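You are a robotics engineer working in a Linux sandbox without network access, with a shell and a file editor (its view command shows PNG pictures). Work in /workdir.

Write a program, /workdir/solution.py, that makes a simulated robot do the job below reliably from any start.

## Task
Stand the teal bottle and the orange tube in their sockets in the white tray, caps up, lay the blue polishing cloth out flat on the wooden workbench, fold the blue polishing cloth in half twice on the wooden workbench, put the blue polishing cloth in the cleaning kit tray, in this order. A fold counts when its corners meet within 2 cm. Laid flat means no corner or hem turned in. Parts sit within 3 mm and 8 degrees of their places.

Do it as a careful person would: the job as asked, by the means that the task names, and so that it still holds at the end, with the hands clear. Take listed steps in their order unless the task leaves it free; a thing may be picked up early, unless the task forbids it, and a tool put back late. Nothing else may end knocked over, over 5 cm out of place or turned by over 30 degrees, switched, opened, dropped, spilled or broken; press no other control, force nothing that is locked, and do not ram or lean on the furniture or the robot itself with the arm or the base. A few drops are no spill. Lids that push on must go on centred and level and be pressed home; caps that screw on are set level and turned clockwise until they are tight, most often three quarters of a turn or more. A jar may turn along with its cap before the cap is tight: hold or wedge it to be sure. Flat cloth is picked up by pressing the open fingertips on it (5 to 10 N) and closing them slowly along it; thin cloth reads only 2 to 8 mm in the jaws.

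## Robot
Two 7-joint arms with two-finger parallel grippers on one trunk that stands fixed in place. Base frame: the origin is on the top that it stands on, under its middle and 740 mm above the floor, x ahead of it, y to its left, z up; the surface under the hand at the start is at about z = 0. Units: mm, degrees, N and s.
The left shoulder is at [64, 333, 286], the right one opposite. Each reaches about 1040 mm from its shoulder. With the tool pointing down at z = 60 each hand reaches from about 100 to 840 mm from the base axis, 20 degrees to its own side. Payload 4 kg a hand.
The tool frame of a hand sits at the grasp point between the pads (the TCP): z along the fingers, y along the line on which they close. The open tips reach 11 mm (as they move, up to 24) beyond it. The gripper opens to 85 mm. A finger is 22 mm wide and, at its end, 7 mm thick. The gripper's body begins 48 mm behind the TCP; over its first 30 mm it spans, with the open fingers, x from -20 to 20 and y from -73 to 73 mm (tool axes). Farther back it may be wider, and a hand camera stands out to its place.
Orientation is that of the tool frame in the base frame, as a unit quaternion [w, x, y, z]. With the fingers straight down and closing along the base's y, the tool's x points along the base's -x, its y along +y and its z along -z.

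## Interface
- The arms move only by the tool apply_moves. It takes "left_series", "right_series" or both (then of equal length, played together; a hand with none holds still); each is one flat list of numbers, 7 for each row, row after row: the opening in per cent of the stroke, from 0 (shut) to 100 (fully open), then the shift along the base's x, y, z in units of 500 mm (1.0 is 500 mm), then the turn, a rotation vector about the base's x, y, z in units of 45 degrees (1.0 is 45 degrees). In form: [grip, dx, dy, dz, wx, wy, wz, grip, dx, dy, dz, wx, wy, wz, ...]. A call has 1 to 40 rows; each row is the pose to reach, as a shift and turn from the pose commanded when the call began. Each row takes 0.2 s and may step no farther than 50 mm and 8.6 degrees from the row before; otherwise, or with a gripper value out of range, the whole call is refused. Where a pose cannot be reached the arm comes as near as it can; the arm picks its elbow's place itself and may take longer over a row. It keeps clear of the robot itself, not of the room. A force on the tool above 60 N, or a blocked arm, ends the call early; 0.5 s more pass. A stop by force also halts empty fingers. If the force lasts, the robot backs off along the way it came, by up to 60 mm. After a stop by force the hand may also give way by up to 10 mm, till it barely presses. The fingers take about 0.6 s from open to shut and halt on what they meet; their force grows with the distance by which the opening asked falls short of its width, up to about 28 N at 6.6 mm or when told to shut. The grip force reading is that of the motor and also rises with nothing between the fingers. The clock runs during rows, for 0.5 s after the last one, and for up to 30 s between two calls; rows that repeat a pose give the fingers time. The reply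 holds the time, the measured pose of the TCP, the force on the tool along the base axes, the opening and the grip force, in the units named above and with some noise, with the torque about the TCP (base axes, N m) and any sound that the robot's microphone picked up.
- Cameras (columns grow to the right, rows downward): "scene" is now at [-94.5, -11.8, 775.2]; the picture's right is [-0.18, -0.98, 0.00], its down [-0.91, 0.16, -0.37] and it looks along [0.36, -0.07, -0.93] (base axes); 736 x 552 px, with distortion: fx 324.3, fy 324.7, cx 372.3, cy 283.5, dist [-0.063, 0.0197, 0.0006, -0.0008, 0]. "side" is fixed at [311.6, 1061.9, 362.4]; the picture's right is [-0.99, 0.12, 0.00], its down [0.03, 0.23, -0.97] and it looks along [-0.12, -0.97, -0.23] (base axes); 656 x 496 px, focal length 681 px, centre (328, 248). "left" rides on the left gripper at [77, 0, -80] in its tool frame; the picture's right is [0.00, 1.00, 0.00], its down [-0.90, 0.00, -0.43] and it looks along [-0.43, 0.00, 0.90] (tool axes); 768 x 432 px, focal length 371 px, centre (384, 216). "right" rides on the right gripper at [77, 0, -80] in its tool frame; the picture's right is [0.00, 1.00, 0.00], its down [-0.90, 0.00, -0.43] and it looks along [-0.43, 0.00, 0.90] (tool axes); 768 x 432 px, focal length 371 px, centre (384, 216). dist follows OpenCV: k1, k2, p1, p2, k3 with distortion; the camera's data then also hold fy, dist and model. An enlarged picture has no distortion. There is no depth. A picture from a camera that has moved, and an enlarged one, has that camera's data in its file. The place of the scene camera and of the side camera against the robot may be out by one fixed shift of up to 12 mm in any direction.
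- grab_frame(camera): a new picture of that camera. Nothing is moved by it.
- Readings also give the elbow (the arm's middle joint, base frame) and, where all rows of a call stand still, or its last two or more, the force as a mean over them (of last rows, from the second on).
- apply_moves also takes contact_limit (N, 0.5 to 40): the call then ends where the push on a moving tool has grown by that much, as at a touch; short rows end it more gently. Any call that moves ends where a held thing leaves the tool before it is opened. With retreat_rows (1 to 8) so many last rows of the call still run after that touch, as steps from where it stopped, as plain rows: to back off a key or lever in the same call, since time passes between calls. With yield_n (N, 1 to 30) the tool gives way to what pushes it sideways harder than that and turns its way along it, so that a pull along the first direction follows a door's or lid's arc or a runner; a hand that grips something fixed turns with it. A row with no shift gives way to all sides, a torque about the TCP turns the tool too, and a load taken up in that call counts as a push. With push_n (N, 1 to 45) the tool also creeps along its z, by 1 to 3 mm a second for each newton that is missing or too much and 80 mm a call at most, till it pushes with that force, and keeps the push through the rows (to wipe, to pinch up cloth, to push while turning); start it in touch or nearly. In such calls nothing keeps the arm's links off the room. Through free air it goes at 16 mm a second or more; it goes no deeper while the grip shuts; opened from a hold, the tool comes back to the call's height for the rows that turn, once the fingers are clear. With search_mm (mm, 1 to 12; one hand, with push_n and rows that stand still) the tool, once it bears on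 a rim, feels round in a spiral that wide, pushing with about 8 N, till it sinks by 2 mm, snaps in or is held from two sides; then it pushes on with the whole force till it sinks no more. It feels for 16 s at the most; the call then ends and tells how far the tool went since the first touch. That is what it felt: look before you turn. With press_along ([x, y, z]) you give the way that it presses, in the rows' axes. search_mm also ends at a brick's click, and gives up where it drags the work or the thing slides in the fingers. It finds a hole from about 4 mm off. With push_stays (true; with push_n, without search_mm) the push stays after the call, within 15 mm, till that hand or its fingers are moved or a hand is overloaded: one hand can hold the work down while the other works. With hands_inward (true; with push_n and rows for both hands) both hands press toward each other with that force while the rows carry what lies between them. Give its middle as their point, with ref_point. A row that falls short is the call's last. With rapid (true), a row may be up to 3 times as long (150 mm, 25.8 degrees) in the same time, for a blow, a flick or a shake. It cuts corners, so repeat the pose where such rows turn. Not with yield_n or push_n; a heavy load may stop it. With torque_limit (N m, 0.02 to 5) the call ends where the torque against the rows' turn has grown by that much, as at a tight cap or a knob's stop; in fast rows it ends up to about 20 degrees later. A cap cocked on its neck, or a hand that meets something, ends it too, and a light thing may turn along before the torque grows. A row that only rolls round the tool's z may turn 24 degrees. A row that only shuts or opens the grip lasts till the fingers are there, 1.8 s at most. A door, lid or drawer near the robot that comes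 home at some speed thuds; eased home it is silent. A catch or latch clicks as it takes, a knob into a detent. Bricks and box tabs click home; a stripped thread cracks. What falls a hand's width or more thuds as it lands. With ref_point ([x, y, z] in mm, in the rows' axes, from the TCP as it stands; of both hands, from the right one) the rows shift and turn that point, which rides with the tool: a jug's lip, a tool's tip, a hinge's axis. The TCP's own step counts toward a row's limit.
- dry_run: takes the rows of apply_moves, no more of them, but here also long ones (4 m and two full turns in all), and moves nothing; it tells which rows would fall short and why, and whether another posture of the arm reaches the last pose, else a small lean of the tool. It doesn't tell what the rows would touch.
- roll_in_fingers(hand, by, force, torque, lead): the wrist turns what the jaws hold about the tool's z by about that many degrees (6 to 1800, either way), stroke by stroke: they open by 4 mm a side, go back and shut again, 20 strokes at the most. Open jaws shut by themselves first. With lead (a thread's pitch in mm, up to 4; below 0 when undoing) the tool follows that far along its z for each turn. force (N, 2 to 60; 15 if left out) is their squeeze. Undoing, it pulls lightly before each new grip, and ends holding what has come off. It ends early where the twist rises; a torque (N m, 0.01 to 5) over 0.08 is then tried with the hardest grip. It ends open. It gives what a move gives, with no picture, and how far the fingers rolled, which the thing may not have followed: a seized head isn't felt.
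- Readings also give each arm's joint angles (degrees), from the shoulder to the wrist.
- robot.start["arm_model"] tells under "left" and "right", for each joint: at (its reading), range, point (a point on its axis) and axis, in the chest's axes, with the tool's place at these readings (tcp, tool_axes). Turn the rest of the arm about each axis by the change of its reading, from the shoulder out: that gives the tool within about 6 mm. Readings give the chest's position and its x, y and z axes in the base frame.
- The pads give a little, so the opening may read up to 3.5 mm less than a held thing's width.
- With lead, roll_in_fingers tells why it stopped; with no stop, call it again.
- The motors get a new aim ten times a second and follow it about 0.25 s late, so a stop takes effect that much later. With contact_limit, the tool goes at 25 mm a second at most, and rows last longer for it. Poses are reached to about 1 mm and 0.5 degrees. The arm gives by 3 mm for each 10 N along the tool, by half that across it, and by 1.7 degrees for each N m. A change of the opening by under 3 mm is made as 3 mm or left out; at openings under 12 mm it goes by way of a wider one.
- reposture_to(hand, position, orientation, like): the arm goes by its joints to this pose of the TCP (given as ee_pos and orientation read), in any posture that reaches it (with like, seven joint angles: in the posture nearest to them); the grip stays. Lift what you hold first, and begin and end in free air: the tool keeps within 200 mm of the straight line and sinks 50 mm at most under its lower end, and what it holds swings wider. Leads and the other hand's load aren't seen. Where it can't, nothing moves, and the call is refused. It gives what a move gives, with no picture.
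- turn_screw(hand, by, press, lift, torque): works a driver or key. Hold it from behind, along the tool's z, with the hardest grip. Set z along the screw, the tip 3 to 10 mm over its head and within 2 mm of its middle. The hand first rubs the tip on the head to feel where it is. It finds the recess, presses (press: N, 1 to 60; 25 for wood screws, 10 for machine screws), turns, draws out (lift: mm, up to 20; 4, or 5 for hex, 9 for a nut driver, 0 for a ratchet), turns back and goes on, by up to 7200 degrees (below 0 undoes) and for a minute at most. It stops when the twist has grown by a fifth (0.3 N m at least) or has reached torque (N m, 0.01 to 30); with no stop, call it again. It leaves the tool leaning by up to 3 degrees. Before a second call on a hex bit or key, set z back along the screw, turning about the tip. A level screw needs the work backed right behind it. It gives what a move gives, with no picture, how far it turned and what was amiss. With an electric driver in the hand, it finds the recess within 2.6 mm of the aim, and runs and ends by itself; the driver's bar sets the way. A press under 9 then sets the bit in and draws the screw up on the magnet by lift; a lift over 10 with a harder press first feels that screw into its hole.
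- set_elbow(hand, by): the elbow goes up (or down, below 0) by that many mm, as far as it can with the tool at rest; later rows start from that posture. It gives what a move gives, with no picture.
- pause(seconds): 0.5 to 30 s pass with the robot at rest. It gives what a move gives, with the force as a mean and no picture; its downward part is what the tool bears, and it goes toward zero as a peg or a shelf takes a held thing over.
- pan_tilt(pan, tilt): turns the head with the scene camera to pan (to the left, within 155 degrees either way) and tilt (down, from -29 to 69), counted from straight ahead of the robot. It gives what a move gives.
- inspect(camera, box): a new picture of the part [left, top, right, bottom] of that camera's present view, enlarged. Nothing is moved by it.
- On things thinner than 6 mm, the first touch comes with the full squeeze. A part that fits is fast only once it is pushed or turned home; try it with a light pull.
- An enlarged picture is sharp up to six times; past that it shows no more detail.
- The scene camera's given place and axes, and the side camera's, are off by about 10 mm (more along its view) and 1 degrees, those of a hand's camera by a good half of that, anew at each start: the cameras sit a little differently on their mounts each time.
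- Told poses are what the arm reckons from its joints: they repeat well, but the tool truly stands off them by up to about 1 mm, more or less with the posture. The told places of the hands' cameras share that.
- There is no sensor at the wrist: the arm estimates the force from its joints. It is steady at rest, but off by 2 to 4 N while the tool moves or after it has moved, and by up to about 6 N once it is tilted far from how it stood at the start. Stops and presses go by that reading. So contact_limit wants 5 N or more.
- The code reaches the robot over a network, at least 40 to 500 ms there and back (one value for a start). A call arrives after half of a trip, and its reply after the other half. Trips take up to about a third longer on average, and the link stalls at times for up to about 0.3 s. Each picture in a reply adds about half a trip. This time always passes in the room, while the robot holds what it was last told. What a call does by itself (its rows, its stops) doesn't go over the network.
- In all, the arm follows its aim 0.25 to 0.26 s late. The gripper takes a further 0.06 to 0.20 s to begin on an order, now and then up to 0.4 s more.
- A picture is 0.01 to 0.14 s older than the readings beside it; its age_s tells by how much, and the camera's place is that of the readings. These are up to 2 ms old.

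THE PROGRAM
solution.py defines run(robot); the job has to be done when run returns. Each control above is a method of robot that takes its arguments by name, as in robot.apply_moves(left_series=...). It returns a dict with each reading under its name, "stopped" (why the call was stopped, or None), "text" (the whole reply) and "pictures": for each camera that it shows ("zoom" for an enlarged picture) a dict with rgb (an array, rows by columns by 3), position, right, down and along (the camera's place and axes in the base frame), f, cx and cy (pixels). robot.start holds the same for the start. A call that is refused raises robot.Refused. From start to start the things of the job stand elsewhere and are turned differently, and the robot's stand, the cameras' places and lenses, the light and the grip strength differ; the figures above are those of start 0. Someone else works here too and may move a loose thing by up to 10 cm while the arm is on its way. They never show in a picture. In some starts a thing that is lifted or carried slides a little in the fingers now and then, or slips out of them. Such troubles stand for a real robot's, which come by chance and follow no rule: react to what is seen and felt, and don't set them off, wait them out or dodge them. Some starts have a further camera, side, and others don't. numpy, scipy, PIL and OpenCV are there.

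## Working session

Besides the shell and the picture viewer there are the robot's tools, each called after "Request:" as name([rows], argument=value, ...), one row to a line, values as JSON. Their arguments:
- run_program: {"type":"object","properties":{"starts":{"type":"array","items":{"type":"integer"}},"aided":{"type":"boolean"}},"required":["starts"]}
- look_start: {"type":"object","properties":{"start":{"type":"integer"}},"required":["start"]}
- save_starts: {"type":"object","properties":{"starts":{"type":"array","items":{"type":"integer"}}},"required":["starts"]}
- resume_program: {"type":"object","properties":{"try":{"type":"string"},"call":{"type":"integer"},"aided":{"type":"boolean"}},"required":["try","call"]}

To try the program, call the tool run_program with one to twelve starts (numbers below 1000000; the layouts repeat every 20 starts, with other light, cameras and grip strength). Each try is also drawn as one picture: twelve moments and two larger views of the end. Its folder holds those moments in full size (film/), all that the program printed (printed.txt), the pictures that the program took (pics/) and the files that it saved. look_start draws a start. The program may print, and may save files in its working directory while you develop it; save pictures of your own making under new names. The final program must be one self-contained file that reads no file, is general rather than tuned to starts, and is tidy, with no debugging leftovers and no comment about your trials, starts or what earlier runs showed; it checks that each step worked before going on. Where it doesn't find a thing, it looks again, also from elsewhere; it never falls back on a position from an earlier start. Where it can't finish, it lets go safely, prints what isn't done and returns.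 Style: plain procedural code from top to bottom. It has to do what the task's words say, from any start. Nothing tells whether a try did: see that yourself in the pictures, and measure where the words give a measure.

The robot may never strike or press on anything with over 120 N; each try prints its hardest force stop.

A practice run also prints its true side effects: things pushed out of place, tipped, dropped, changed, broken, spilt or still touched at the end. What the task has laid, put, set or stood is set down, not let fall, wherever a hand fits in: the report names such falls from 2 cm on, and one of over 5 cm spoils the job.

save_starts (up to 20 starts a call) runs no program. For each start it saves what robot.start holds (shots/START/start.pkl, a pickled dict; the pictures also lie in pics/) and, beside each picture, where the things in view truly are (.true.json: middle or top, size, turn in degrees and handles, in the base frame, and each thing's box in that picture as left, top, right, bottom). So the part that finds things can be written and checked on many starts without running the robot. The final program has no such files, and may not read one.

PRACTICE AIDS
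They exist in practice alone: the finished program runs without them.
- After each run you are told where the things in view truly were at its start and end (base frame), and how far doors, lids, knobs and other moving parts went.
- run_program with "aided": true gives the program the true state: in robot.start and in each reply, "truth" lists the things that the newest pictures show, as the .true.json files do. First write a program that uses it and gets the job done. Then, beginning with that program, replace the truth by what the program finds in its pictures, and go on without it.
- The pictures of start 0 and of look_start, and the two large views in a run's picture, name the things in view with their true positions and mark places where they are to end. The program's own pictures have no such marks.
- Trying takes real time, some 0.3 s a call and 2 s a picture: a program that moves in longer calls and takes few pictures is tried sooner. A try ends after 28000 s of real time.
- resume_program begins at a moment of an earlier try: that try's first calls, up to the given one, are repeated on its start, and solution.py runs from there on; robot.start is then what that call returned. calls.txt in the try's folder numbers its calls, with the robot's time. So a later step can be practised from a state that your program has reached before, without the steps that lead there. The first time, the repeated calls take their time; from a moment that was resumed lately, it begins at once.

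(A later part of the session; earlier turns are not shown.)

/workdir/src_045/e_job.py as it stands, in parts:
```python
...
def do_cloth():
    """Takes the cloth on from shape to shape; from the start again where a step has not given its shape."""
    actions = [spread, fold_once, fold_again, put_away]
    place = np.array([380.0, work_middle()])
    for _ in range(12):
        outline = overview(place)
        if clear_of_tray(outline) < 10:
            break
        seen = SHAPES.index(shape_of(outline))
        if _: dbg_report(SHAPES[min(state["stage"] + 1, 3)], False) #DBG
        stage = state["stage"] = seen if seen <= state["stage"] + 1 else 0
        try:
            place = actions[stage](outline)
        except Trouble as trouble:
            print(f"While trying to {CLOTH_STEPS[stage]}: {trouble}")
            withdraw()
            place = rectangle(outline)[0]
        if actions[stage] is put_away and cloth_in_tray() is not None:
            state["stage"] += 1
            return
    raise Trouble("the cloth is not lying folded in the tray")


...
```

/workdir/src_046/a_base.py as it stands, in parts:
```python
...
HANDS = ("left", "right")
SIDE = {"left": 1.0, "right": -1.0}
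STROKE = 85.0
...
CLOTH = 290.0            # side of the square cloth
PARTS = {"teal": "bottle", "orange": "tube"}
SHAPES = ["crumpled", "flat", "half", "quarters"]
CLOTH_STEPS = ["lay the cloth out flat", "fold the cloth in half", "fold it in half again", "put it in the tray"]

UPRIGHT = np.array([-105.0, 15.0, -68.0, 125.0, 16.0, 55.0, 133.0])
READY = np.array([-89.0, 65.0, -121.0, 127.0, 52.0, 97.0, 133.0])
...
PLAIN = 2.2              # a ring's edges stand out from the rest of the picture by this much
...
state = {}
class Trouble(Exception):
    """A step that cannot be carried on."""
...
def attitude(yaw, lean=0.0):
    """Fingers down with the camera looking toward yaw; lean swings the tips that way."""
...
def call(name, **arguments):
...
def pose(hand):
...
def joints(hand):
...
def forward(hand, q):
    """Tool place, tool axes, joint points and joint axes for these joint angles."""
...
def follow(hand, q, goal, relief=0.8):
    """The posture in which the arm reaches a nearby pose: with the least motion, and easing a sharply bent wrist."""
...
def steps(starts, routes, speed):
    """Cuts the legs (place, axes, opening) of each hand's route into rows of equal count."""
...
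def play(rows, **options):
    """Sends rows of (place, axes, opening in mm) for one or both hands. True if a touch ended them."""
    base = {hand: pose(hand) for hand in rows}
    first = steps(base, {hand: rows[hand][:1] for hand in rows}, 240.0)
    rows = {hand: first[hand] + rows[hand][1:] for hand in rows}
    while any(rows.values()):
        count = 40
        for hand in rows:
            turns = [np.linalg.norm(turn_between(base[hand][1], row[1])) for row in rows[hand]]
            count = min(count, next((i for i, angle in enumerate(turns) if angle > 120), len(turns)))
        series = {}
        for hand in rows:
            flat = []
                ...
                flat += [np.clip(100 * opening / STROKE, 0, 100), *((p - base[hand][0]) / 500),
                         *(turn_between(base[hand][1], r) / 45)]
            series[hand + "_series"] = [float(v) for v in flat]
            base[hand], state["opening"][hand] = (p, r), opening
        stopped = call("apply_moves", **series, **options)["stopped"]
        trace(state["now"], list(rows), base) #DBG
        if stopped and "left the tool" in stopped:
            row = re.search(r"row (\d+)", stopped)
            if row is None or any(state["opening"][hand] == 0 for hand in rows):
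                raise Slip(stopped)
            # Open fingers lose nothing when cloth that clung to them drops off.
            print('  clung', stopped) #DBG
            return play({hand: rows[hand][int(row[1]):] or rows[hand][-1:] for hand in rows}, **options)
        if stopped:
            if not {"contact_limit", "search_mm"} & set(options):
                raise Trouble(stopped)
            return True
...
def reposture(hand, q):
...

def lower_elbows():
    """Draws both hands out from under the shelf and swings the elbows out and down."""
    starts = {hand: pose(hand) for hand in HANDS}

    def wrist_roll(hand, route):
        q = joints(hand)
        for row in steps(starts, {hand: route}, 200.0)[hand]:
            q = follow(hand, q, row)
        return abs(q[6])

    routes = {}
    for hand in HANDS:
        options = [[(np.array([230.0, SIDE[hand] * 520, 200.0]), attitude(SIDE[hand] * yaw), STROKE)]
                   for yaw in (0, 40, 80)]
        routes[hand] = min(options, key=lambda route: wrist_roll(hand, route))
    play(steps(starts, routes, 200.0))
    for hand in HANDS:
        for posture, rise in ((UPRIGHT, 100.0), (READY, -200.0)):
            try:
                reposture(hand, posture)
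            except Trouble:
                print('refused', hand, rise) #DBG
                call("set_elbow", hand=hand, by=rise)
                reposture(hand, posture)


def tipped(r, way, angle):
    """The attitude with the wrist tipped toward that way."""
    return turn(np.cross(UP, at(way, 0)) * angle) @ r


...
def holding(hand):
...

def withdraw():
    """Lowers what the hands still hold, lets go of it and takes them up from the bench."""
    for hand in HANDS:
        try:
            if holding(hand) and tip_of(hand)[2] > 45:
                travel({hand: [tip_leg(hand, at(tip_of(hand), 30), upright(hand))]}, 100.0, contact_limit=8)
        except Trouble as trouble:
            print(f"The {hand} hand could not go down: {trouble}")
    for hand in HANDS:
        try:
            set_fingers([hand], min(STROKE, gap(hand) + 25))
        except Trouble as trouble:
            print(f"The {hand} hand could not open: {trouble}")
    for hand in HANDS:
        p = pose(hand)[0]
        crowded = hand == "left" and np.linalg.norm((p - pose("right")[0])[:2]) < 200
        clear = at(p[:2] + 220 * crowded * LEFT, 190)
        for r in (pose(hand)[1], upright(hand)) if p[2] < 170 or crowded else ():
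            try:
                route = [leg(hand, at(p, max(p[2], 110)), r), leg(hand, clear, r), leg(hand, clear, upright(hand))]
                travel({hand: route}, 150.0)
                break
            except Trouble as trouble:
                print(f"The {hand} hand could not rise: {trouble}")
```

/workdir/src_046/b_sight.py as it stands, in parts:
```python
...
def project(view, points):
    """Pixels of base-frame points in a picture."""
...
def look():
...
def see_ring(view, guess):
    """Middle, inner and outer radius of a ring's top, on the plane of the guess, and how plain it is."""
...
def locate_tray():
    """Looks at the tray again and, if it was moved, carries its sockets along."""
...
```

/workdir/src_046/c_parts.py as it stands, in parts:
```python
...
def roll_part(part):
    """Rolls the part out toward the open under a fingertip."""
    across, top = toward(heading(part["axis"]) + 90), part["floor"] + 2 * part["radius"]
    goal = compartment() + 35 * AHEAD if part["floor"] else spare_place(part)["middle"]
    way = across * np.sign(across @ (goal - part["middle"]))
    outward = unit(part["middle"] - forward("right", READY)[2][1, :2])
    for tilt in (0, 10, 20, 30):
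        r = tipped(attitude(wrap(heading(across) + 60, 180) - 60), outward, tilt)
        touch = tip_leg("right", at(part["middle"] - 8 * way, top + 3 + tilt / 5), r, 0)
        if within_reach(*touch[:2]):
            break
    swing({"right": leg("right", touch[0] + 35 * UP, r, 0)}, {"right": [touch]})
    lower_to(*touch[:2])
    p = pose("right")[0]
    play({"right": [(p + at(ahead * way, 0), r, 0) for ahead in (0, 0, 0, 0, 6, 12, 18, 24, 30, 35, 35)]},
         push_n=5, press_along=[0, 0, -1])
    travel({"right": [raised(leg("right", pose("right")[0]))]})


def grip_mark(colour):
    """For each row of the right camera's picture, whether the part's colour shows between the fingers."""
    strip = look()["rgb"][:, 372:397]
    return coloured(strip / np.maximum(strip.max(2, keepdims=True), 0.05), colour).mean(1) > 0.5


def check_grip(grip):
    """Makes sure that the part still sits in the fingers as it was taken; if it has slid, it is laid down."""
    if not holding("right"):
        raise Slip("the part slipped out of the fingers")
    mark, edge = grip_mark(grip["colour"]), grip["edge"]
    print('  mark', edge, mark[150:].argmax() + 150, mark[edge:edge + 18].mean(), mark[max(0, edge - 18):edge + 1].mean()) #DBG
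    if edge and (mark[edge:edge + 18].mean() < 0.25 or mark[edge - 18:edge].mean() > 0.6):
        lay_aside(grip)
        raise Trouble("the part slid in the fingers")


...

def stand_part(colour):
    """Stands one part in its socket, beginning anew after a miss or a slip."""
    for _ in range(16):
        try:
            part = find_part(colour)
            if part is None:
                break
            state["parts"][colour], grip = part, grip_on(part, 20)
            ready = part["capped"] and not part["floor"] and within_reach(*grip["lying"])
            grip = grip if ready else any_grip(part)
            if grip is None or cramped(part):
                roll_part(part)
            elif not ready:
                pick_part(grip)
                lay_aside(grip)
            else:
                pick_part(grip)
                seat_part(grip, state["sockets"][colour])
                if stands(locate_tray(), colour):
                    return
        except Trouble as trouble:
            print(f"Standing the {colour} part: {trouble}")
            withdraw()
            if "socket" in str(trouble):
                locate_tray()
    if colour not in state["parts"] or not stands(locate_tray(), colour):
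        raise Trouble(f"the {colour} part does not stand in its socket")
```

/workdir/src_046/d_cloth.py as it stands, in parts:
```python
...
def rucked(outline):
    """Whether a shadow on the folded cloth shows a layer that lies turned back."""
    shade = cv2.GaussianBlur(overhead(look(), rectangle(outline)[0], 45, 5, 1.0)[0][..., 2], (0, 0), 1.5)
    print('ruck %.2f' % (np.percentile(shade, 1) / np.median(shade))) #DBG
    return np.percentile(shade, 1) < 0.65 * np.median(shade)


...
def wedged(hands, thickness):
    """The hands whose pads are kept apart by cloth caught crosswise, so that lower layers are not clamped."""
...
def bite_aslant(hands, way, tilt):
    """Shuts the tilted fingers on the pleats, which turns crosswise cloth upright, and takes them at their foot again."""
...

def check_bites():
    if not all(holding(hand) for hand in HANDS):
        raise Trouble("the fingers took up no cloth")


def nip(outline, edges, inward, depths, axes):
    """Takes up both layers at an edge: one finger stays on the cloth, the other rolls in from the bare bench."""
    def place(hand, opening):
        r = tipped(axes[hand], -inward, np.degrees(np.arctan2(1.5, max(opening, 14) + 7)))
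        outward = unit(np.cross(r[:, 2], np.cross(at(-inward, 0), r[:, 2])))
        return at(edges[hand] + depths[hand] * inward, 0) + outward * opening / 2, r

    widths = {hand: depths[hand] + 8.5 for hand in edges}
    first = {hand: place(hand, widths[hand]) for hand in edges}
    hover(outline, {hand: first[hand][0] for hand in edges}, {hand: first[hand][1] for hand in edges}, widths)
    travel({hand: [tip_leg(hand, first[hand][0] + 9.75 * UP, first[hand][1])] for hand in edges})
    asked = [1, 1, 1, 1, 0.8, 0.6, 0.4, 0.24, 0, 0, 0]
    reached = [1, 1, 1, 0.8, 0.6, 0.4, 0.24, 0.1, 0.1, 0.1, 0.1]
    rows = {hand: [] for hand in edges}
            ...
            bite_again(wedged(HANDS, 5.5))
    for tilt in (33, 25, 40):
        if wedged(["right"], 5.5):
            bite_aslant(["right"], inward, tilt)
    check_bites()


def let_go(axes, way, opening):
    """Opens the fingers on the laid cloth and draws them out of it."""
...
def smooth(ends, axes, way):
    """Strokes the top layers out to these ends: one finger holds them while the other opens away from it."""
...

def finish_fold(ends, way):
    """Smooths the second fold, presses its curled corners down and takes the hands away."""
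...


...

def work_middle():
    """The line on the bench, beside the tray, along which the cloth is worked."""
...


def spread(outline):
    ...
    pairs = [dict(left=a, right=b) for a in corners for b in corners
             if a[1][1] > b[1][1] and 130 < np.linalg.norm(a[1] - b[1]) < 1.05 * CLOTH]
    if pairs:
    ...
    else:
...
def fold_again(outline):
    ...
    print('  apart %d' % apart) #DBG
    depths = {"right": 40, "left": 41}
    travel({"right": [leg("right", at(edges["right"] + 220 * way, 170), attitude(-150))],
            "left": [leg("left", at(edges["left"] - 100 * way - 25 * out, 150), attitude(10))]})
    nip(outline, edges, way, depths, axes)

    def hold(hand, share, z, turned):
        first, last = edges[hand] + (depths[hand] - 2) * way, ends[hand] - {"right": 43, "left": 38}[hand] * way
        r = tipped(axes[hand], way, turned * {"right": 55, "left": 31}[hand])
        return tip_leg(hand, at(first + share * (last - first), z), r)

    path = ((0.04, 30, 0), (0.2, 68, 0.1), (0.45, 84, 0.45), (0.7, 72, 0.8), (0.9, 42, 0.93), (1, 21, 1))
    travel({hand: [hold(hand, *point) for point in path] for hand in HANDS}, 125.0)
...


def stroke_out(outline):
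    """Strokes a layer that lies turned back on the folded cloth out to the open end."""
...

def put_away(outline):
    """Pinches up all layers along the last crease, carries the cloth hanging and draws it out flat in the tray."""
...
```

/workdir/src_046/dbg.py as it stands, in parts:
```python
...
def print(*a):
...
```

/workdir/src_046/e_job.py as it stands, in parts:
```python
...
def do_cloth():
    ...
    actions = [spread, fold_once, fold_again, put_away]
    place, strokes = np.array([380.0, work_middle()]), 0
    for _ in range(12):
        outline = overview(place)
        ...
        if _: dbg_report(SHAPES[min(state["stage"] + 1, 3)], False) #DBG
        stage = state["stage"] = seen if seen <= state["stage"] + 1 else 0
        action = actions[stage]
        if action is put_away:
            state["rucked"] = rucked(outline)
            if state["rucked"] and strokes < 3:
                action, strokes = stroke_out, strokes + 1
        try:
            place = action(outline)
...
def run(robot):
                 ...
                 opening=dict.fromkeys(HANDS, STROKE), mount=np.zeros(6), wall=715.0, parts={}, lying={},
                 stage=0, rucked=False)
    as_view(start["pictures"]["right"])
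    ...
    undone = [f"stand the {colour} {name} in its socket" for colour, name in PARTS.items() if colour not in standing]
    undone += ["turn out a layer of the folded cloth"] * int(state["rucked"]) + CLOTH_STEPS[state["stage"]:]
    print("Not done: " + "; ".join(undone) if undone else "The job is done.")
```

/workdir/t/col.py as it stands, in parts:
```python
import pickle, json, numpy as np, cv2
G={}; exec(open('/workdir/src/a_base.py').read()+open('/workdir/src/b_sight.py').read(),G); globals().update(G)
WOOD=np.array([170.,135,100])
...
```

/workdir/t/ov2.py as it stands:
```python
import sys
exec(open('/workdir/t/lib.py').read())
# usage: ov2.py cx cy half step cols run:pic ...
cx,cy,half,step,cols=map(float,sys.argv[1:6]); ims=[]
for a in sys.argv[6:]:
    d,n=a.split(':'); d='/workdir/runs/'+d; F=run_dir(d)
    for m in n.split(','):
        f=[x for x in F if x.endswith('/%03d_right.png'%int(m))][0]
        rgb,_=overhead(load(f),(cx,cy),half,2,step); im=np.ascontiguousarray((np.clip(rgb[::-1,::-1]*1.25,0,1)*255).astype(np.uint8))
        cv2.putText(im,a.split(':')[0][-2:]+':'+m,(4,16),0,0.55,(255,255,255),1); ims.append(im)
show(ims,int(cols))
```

```bash
cd /workdir; cat > t/edit47.py <<'E'
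def sub(f,a,b):
    s=open('src/'+f).read(); assert s.count(a)==1,(f,a,s.count(a)); open('src/'+f,'w').write(s.replace(a,b))
# play
sub('a_base.py','''    base = {hand: pose(hand) for hand in rows}
    first =''','''    base = {hand: pose(hand) for hand in rows}
    gripping = "push_n" in options or any(holding(hand) for hand in rows)
    first =''')
sub('a_base.py','''            if row is None or any(state["opening"][hand] == 0 for hand in rows):''','''            if row is None or (gripping and any(state["opening"][hand] == 0 for hand in rows)):''')
# opening move
s=open('src/a_base.py').read(); i=s.index('def lower_elbows'); j=s.index('def tipped')
s=s[:i]+'''def draw_back(hands, x, y):
    """Takes the hands straight to a place on their own sides, turned so that their wrists are least wound up."""
    starts = {hand: pose(hand) for hand in hands}

    def wrist_roll(hand, route):
        q = joints(hand)
        for row in steps(starts, {hand: route}, 200.0)[hand]:
            q = follow(hand, q, row)
        return abs(q[6])

    routes = {}
    for hand in hands:
        options = [[(np.array([x, SIDE[hand] * y, 200.0]), attitude(SIDE[hand] * yaw), STROKE)] for yaw in (0, 40, 80)]
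        routes[hand] = min(options, key=lambda route: wrist_roll(hand, route))
    play(steps(starts, routes, 200.0))


def duck(hand):
    """Lowers an elbow that stands under the shelf; if it is swung inward, it comes up again behind the shelf's edge."""
    shoulder, _, elbow = forward(hand, joints(hand))[2][1:4]
    if elbow[0] > 220 and elbow[2] < 620:
        inward = SIDE[hand] * np.cross(pose(hand)[0] - shoulder, elbow - shoulder)[2] < 0
        call("set_elbow", hand=hand, by=-80.0)
        if inward:
            draw_back([hand], 270.0, 220.0)
            call("set_elbow", hand=hand, by=260.0)


def lower_elbows():
    """Draws both hands out from under the shelf and swings the elbows out and down."""
    for _ in range(3):
        try:
            for hand in HANDS:
                duck(hand)
            draw_back(HANDS, 230.0, 520.0)
            break
        except Trouble as trouble:
            print(f"Drawing the arms back: {trouble}")
    for hand in HANDS:
        for posture, rise in ((UPRIGHT, 100.0), (READY, -200.0)):
            try:
                reposture(hand, posture)
            except Trouble:
                print('refused', hand, rise) #DBG
                call("set_elbow", hand=hand, by=rise)
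                reposture(hand, posture)


'''+s[j:]
open('src/a_base.py','w').write(s)
# parts
sub('c_parts.py','push_n=5, press_along','push_n=10, press_along')
sub('c_parts.py','''    strip = look()["rgb"][:, 372:397]
''','''    view, (p, r) = look(), pose("right")
    column = int(project(view, p + r @ [20, 0, -15])[0])
    print('  column', column) #DBG
    strip = view["rgb"][:, column - 12:column + 13]
''')
sub('c_parts.py','''    if edge and (mark[edge:edge + 18].mean() < 0.25 or mark[edge - 18:edge].mean() > 0.6):
''','''    if edge and state["slides"] < 4 and (mark[edge:edge + 18].mean() < 0.25 or mark[edge - 18:edge].mean() > 0.6):
        state["slides"] += 1
''')
sub('c_parts.py','''def stand_part(colour):
    """Stands one part in its socket, beginning anew after a miss or a slip."""
    for _ in range(16):
        try:
''','''def locate_socket(colour):
    """Looks at the empty socket again, in case the tray has been nudged."""
    top, _, _, plainness = see_ring(locate_tray(), state["sockets"][colour])
    print('  socket', np.round(top - state["sockets"][colour], 1), round(plainness, 2)) #DBG
    if plainness > PLAIN and 1.5 < np.linalg.norm(top - state["sockets"][colour]) < 12:
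        state["sockets"][colour] = top


def stand_part(colour):
    """Stands one part in its socket, beginning anew after a miss or a slip."""
    state["slides"] = 0
    for attempt in range(40):
        try:
            if attempt:
                locate_socket(colour)
''')
sub('c_parts.py','''            withdraw()
            if "socket" in str(trouble):
                locate_tray()
''','''            withdraw()
''')
# cloth
sub('d_cloth.py','< 0.65 * np.median(shade)','< 0.58 * np.median(shade)')
sub('d_cloth.py','''    for tilt in (33, 25, 40):
        if wedged(["right"], 5.5):
            bite_aslant(["right"], inward, tilt)
    check_bites()
''','''    check_bites()
''')
sub('d_cloth.py','130 < np.linalg.norm(a[1] - b[1])','(225 if state["unfolding"] else 130) < np.linalg.norm(a[1] - b[1])')
sub('d_cloth.py','''    depths = {"right": 40, "left": 41}
''','''    depths = {"right": NIP_DEPTHS[state["nips"]], "left": 41}
''')
sub('d_cloth.py','''    nip(outline, edges, way, depths, axes)

''','''    nip(outline, edges, way, depths, axes)
    if wedged(["right"], 5.5) and state["nips"] < len(NIP_DEPTHS) - 1:
        state["nips"] += 1
        let_go(axes, 0 * way, 30)
        smooth(edges, axes, -way)
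        raise Trouble("the fingers did not clamp the lower layer")

''')
sub('d_cloth.py','''{"right": 43, "left": 38}[hand] * way''','''(depths[hand] - 3 * SIDE[hand]) * way''')
s=open('src/d_cloth.py').read()
i=s.index('def finish_fold'); j=s.index('def work_middle'); k=s.index('def stroke_out'); l=s.index('def put_away')
s=s[:k]+s[l:]
open('src/d_cloth.py','w').write(s)
sub('a_base.py','''PARTS = {''','''NIP_DEPTHS = (40, 46, 36, 43, 40)    # how far in from the edge the second fold is gripped, try by try
PARTS = {''')
sub('e_job.py','''    place, strokes = np.array([380.0, work_middle()]), 0
    for _ in range(12):''','''    place = np.array([380.0, work_middle()])
    for _ in range(20):''')
sub('e_job.py','''        stage = state["stage"] = seen if seen <= state["stage"] + 1 else 0
        action = actions[stage]
        if action is put_away:
            state["rucked"] = rucked(outline)
            if state["rucked"] and strokes < 3:
                action, strokes = stroke_out, strokes + 1
''','''        sound = seen <= state["stage"] + 1 and not (SHAPES[seen] == "quarters" and rucked(outline))
        state["unfolding"] |= state["stage"] > 0 and not (sound and seen)
        stage = state["stage"] = seen if sound else 0
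        action = actions[stage]
''')
sub('e_job.py','stage=0, rucked=False)','stage=0, nips=0, unfolding=False)')
sub('e_job.py','''["turn out a layer of the folded cloth"] * int(state["rucked"]) + CLOTH_STEPS''','CLOTH_STEPS')
E
python3 t/edit47.py && python3 final.py; cd /tmp; for k in 117 177 297; do (M="" python3 /workdir/t/fake11.py $k | tail -2) ; done; M=w python3 /workdir/t/fake11.py 109 | tail -12
```

```text
1421 lines; longest 126
The job is done.
END 267 (np.float64(0.9), 'right', 101) rep 0 elbows 0 troubles 0 short 0
The job is done.
END 271 (np.float64(0.9), 'right', 103) rep 0 elbows 0 troubles 0 short 0
The job is done.
END 269 (np.float64(0.9), 'right', 100) rep 0 elbows 0 troubles 0 short 0
== teal 56
== orange 88
== spread 26
== fold_once 22
While trying to fold it in half again: the fingers did not clamp the lower layer
While trying to fold it in half again: the fingers did not clamp the lower layer
While trying to fold it in half again: the fingers did not clamp the lower layer
While trying to fold it in half again: the fingers did not clamp the lower layer
== fold_again 43
== put_away 63
The job is done.
END 427 (np.float64(0.5), 'right', 90) rep 0 elbows 0 troubles 0 short 0
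```

```bash
cd /workdir; grep -h "  corners" runs/04[3-5]_start*/log.txt | python3 -c "
import sys,re,numpy as np
for l in sys.stdin:
    v=[tuple(map(float,re.findall(r'-?\d+\.?\d*',re.sub(r'np\.float\d+','',t)))) for t in l.split('[')[1].split('), (')]
    if len(v)>1: print(int(np.hypot(v[0][1]-v[1][1],v[0][2]-v[1][2])),end=' ')
"; echo; ls runs/046_start101; cat src/dbg.py; cat mk.sh; ls t/r*.py | tail -3; cat t/r45.py
```

```text
254 252 253 254 254 252 253 252 253 254 253 252 253 252 254 254 253 252 253 254 253 254 254 254 253 253 252 252 252 253 252 
calls.txt
film
film.png
pics
printed.txt
solution.py


_print = print
_log = open('log.txt', 'w')
def print(*a):
    _print(*a, file=_log, flush=True)
    if a and not str(a[0]).startswith(' '): _print(*a)
np.set_printoptions(legacy='1.25', suppress=True)


def trace(reply, hands, goals={}):
    for h, g in goals.items():
        e = np.linalg.norm(pose(h)[0] - g[0]); a = np.linalg.norm(turn_between(pose(h)[1], g[1]))
        if (e > 12 or a > 4) and not reply['stopped']: print('  SHORT', h, round(e), round(a), np.round(joints(h)), reply['text'][-200:])
    print('  t%.0f' % reply['time'], *['%s p%s g%.1f F%s el%d' % (h[0], np.round(reply[h+'_ee_pos']).astype(int), reply[h+'_finger_gap'], np.round(reply[h+'_contact_force']).astype(int), reply[h+'_elbow'][2]) for h in hands], reply['stopped'] or '', *[k for k in reply if 'leant' in k or 'sound' in k or 'heard' in k or 'short' in k])


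def I(v): return ' '.join('%d' % x for x in np.round(np.ravel(v)))


def dbg_report(name, fresh=True):
    if 'true' not in state or (name in V.get('skip', ())): return
    if fresh and name not in ('in tray',): look()
    C = state['true']; D = C[:, None] - C[None]
    if name == 'flat': print(name, I(C), 'sides', I([np.linalg.norm(C[i] - C[i - 1]) for i in range(4)]), 'open', state['open'], 'top', state['top'])
    elif name.startswith('half'): print(name, 'L', I(C[3] - C[0]), 'R', I(C[2] - C[1]), 'at', I(C[0, :2]), I(C[1, :2]))
    else: print(name, 'x', I(C[:, 0] - C[1, 0]), 'y', I(C[:, 1] - C[1, 1]), 'z', I(C[:, 2]), '= %d / %d' % (np.linalg.norm(D[..., :2], axis=-1).max(), np.linalg.norm(D, axis=-1).max()), 't%d' % state['now']['time'])


def dbg_pinched():
    if 'true' not in state: return
    look(); C = state['true']; l, r = tip_of('left'), tip_of('right')
    d = lambda c, t: abs(c[0] - t[0])
    print('pinched far-near L %d (%d %d) R %d (%d %d)' % (d(C[3], l) - d(C[0], l), d(C[3], l), d(C[0], l), d(C[2], r) - d(C[1], r), d(C[2], r), d(C[1], r)))


def dbg_hang():
    if 'true' not in state: return
    call('grab_frame', camera='scene')
    dbg_report('Thang')


def zoom(view, point, half):
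    u, v = project(view, point); k = view['f'] * half / np.linalg.norm(view['position'] - point)
    try: call('inspect', camera='right', box=[int(u - k * 16 / 9), int(v - k), int(u + k * 16 / 9), int(v + k)])
    except Trouble as e: print('  ', e)


def quick_survey():
    k = which()
    if k not in MOUNTS: return survey_tray()
    off = np.array({3: (0, 50), 17: (-50, -50)}.get(k % 20, (0, 0)), float)
    state.update(mount=np.array(MOUNTS[k]), tray=dict(middle=off + [340, -385], axis=np.array([0, 1.]), length=272, width=212),
                 sockets={'teal': np.r_[off + [300, -487], 28.5], 'orange': np.r_[off + [390, -487], 28.5]})


def which():
    s = state['robot'].start
    return min(TABLE, key=lambda k: np.abs(np.array(TABLE[k]) - [*s['left_ee_pos'], *s['right_ee_pos']]).sum())


_call = call
class Cap(BaseException): pass
def call(name, **arguments):
    if state['now']['time'] > V.get('cap', 300): raise Cap()
    reply = _call(name, **arguments)
    if name == 'grab_frame':
        for c in reply.get('truth', []):
            if c['name'] == 'blue polishing cloth':
                state.update(true=np.array(c['own_corners'], float), open=c['lies_open'], top=c['top_z'])
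                print('  TRUTH', np.round(c['own_corners']).astype(int).tolist(), 'open', c['lies_open'], 'top', c['top_z'])
            elif 'mist' in c['name'] or 'swab' in c['name']:
                print('  PART', c['name'][:6], c.get('centre'), c.get('yaw'), c.get('tilt'))
    return reply



MOUNTS = {24: [1.97, 0.83, -3.08, -0.16, 0.5, 0.15], 27: [6.72, -5.15, -7.76, 0.26, -0.08, 0.03], 45: [2.09, -0.61, 6.9, -0.18, -0.21, -0.7], 46: [-5.09, 1.76, -4.69, 0.17, -0.11, -0.04], 49: [3.19, 0.68, 6.75, -0.17, -0.09, -0.53], 50: [1.09, -3.19, -12.72, 0.27, 0.03, 0.1], 53: [3.48, -2.99, -3.76, -0.05, -0.15, 0.06], 57: [-0.04, -0.75, 1.53, -0.15, -0.12, -0.17], 59: [2.5, -3.61, -5.62, -0.02, -0.41, 0.0], 77: [0.73, -5.41, 15.64, 0.12, -0.15, -0.28], 41: [0.4, -1.38, -7.75, -0.19, -0.15, 0.2], 42: [2.79, -2.3, -11.25, -0.13, -0.03, 0.7], 43: [-4.79, -8.41, 1.67, 0.25, -0.38, -0.04], 48: [-1.47, -2.03, 9.03, 0.1, -0.08, -0.04], 51: [0.84, 3.8, 8.59, -0.56, -0.01, 0.15], 52: [-3.14, 3.97, 5.11, -0.44, -0.55, -0.31], 54: [0.15, -1.94, -7.7, 0.4, 0.15, -0.63], 55: [3.97, -5.61, -11.12, 0.0, 0.03, -0.65], 56: [-2.62, -2.49, 22.51, -0.39, -0.16, -0.09], 58: [-0.76, -2.87, -2.93, 0.2, -0.36, 0.41]}
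#!/bin/bash
cd /workdir; cat src/[a-z]_*.py src/dbg.py "$1" > solution.py; python3 -c "import ast;ast.parse(open('solution.py').read())"
t/r8.py
t/r9.py
t/ruck.pycat: t/r45.py: No such file or directory
```

```bash
cd /workdir; cat > t/edit48.py <<'E'
def sub(f,a,b):
    s=open('src/'+f).read(); assert s.count(a)==1,(f,a,s.count(a)); open('src/'+f,'w').write(s.replace(a,b))
sub('d_cloth.py','(225 if state["unfolding"] else 130)','225')
sub('e_job.py','''        state["unfolding"] |= state["stage"] > 0 and not (sound and seen)
''','')
sub('e_job.py',', unfolding=False','')
E
python3 t/edit48.py; python3 final.py; for k in 101 106 115 108 103 119; do echo $k $(ls runs/046_start$k/pics | grep right.png | tail -9 | cut -c1-3); done; for k in 48 49 50 51 52 53 54 55 56 57 58 41; do echo $k; grep -E "^(quarters|Thang|in tray|half|flat)" runs/045_start$k/log.txt; done; ls t/r*.py | sort -V | tail -5
```

```text
1420 lines; longest 126
101 143 155 159 176 177 181 185 206 209
106 119 130 135 154 155 159 165 188 191
115 147 158 162 178 179 183 189 208 211
108 123 136 140 157 158 161 167 186 189
103 122 133 138 154 155 159 165 184 188
119 135 147 150 169 170 174 180 209 213
48
flat 295 202 1 283 -89 5 564 -108 11 574 177 1 sides 280 291 282 285 open 0.96 top 13.0
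half L -1 -9 0 R -4 -10 8 at 479 187 478 -105
quarters x -37 0 -2 0 y 103 0 -9 -2 z 8 1 1 12 = 117 / 117 t144
Thang x -3 0 -4 11 y -9 0 -16 -30 z 162 33 32 50 = 31 / 130 t167
in tray x -33 0 14 19 y 91 0 -16 -8 z 9 5 5 18 = 116 / 116 t189
49
flat 298 204 1 284 -89 5 568 -108 1 571 177 1 sides 274 293 285 285 open 0.97 top 15.0
half L -1 -11 1 R -5 -9 0 at 476 190 479 -104
quarters x -7 0 -1 -6 y -12 0 -9 -13 z 12 1 1 7 = 14 / 17 t136
Thang x 3 0 4 -2 y -40 0 -12 -23 z 63 50 48 51 = 40 / 42 t174
in tray x -2 0 2 -3 y -6 0 -3 -6 z 19 5 5 11 = 6 / 15 t196
50
flat 298 204 1 284 -89 6 568 -108 1 570 177 1 sides 273 293 285 285 open 0.96 top 14.0
half L -4 -12 1 R -5 -9 0 at 478 190 480 -105
quarters x -11 0 -2 -6 y -19 0 -10 -16 z 18 1 1 10 = 21 / 27 t136
Thang x 5 0 7 0 y -31 0 -9 -21 z 54 43 45 49 = 31 / 33 t179
in tray x 0 0 5 0 y -3 0 -1 -3 z 22 5 5 11 = 5 / 17 t203
51
flat 295 205 1 283 -88 6 563 -107 10 574 177 1 sides 280 293 281 284 open 0.97 top 15.0
half L -3 -11 1 R -4 -9 7 at 478 192 476 -102
quarters x -5 0 -1 -1 y -18 0 -9 -10 z 12 1 1 12 = 18 / 21 t142
Thang x 32 0 17 19 y -27 0 -18 -28 z 76 44 56 66 = 41 / 52 t170
in tray x 10 0 14 0 y -15 0 -20 -20 z 43 5 6 29 = 24 / 42 t189
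52
flat 301 208 2 283 -84 5 565 -109 1 576 177 1 sides 277 293 283 286 open 0.97 top 13.0
half L -8 -10 1 R -4 -9 0 at 480 188 478 -105
quarters x 1 0 -2 -4 y -4 0 -8 -7 z 15 1 1 9 = 8 / 14 t145
Thang x 3 0 2 -4 y -33 0 -15 -27 z 68 44 47 50 = 33 / 40 t191
in tray x 4 0 0 -3 y 11 0 0 0 z 19 5 6 13 = 13 / 18 t211
53
54
55
56
flat 296 202 1 283 -92 5 564 -109 10 573 176 2 sides 278 294 282 285 open 0.96 top 14.0
half L -2 -11 1 R -3 -7 8 at 479 188 476 -106
quarters x 12 0 -2 2 y 1 0 -7 1 z 12 1 1 11 = 16 / 19 t137
Thang x 12 0 1 1 y -36 0 -15 -29 z 79 35 39 60 = 37 / 58 t177
in tray x 5 0 0 -2 y 6 0 -3 9 z 17 5 5 14 = 12 / 15 t199
57
flat 297 190 2 282 -101 6 565 -123 10 570 162 2 sides 274 291 284 285 open 0.96 top 15.0
half L 0 -13 1 R -3 -12 6 at 475 176 478 -117
quarters x 0 0 0 0 y -8 0 -10 -12 z 14 1 3 7 = 12 / 15 t142
Thang x 0 0 6 0 y -37 0 -19 -25 z 66 47 47 48 = 37 / 41 t197
in tray x 3 0 3 0 y 6 0 0 -3 z 15 5 6 11 = 9 / 12 t218
58
flat 296 205 1 284 -89 5 567 -106 8 570 177 1 sides 275 294 284 283 open 0.96 top 14.0
half L -1 -12 1 R -4 -8 6 at 477 191 478 -104
quarters x 4 0 -3 5 y -7 0 -10 -10 z 14 1 1 4 = 11 / 15 t146
Thang x 20 0 10 9 y -33 0 -15 -25 z 72 49 53 56 = 38 / 44 t182
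in tray x 8 0 5 6 y 7 0 0 0 z 17 5 6 10 = 10 / 16 t206
41
flat 290 182 1 295 -110 7 583 -108 1 566 172 1 sides 276 292 288 281 open 0.96 top 12.0
half L -5 -10 1 R 0 -5 0 at 478 186 479 -107
quarters x -5 0 1 -4 y 2 0 -6 0 z 12 1 1 13 = 10 / 14 t119
Thang x 10 0 5 -3 y -34 0 -12 -31 z 72 39 39 63 = 35 / 48 t140
in tray x 8 0 13 4 y -5 0 -17 -5 z 20 5 5 18 = 21 / 21 t161
t/r6.py
t/r7.py
t/r8.py
t/r9.py
t/ruck.pygrep: runs/045_start53/log.txt: No such file or directory
grep: runs/045_start54/log.txt: No such file or directory
grep: runs/045_start55/log.txt: No such file or directory
```

```bash
cd /workdir; python3 t/ov2.py 340 -350 115 0.5 4 046_start101:206 046_start106:188 046_start115:208 046_start108:186 046_start104:$(ls runs/046_start104/pics | grep right.png | tail -2 | head -1| cut -c1-3) 046_start111:$(ls runs/046_start111/pics | grep right.png | tail -2 | head -1| cut -c1-3) 046_start103:184 046_start119:209; cp v/a.png v/b.png;  python3 t/ov2.py 415 -45 115 0.5 4 046_start101:177 046_start106:155 046_start115:179 046_start108:158 046_start103:155 046_start119:170
```

```text
(no output)
```

View /workdir/v/b.png

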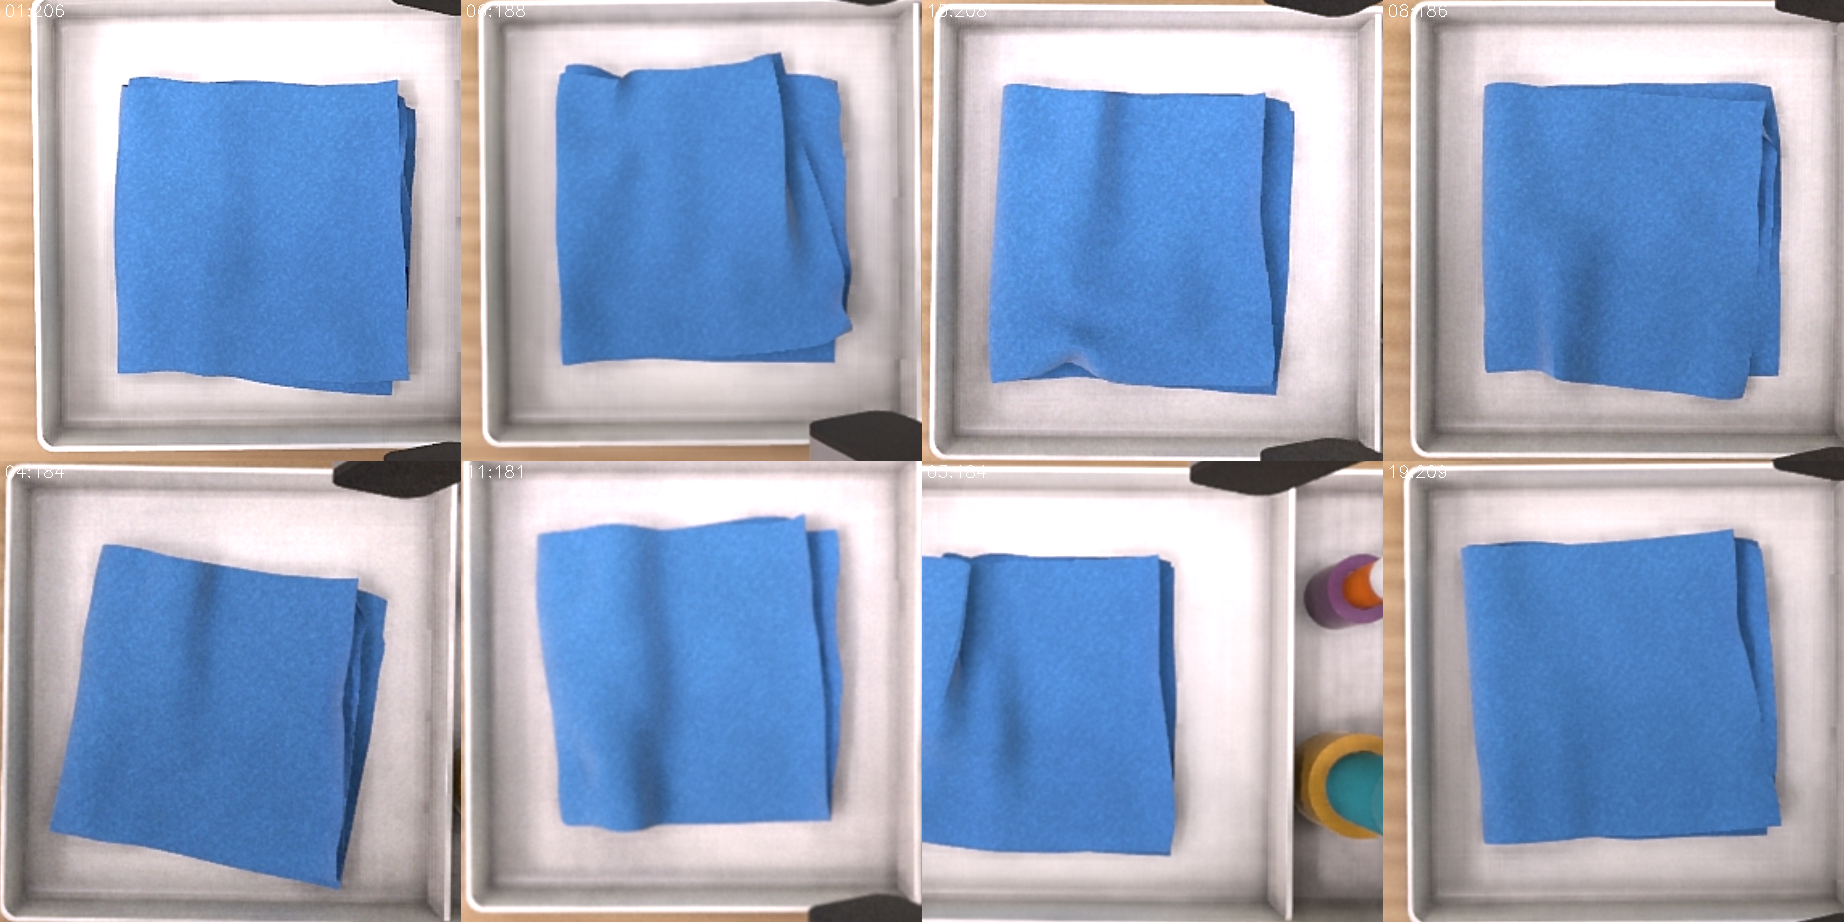

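View /workdir/v/a.png

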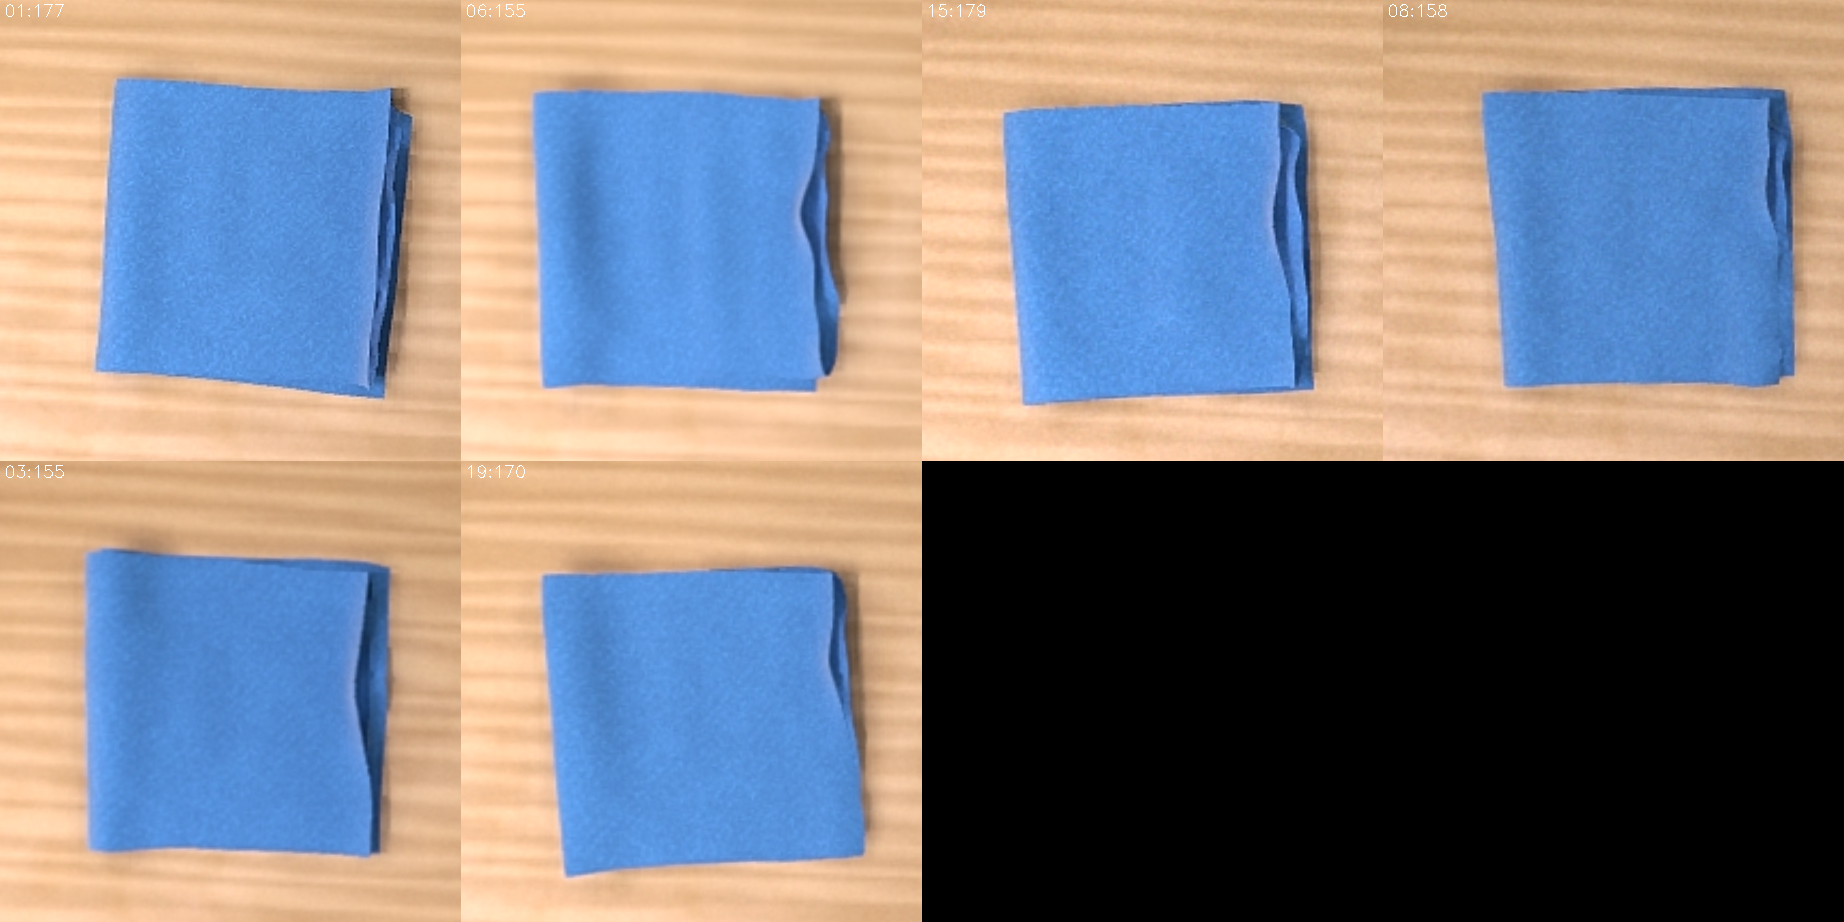

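```bash
cd /workdir; python3 t/ov2.py 470 -112 35 0.15 4 046_start101:177 046_start106:155 046_start115:179 046_start108:158 046_start103:155 046_start119:170 046_start104:$(ls runs/046_start104/pics | grep right.png | tail -5 | head -1| cut -c1-3) 046_start111:$(ls runs/046_start111/pics | grep right.png | tail -5 | head -1| cut -c1-3); cat t/ov2.py; sed -n 155,178p runs/046_start101/calls.txt | tr '\n' ';'
```

```text
import sys
exec(open('/workdir/t/lib.py').read())
# usage: ov2.py cx cy half step cols run:pic ...
cx,cy,half,step,cols=map(float,sys.argv[1:6]); ims=[]
for a in sys.argv[6:]:
    d,n=a.split(':'); d='/workdir/runs/'+d; F=run_dir(d)
    for m in n.split(','):
        f=[x for x in F if x.endswith('/%03d_right.png'%int(m))][0]
        rgb,_=overhead(load(f),(cx,cy),half,2,step); im=np.ascontiguousarray((np.clip(rgb[::-1,::-1]*1.25,0,1)*255).astype(np.uint8))
        cv2.putText(im,a.split(':')[0][-2:]+':'+m,(4,16),0,0.55,(255,255,255),1); ims.append(im)
show(ims,int(cols))
155 336.5 s apply_moves;156 340.9 s apply_moves;157 342.9 s apply_moves;158 346.5 s apply_moves;159 349.1 s apply_moves;160 350.7 s set_elbow;161 352.9 s apply_moves;162 355.7 s apply_moves;163 360.6 s apply_moves;164 363.4 s apply_moves;165 365.5 s apply_moves;166 368.1 s apply_moves;167 369.4 s set_elbow;168 372.2 s apply_moves;169 373.8 s set_elbow;170 376.5 s apply_moves;171 380.5 s apply_moves;172 380.7 s grab_frame;173 387.3 s reposture_to;174 388.3 s apply_moves;175 388.5 s grab_frame;
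```

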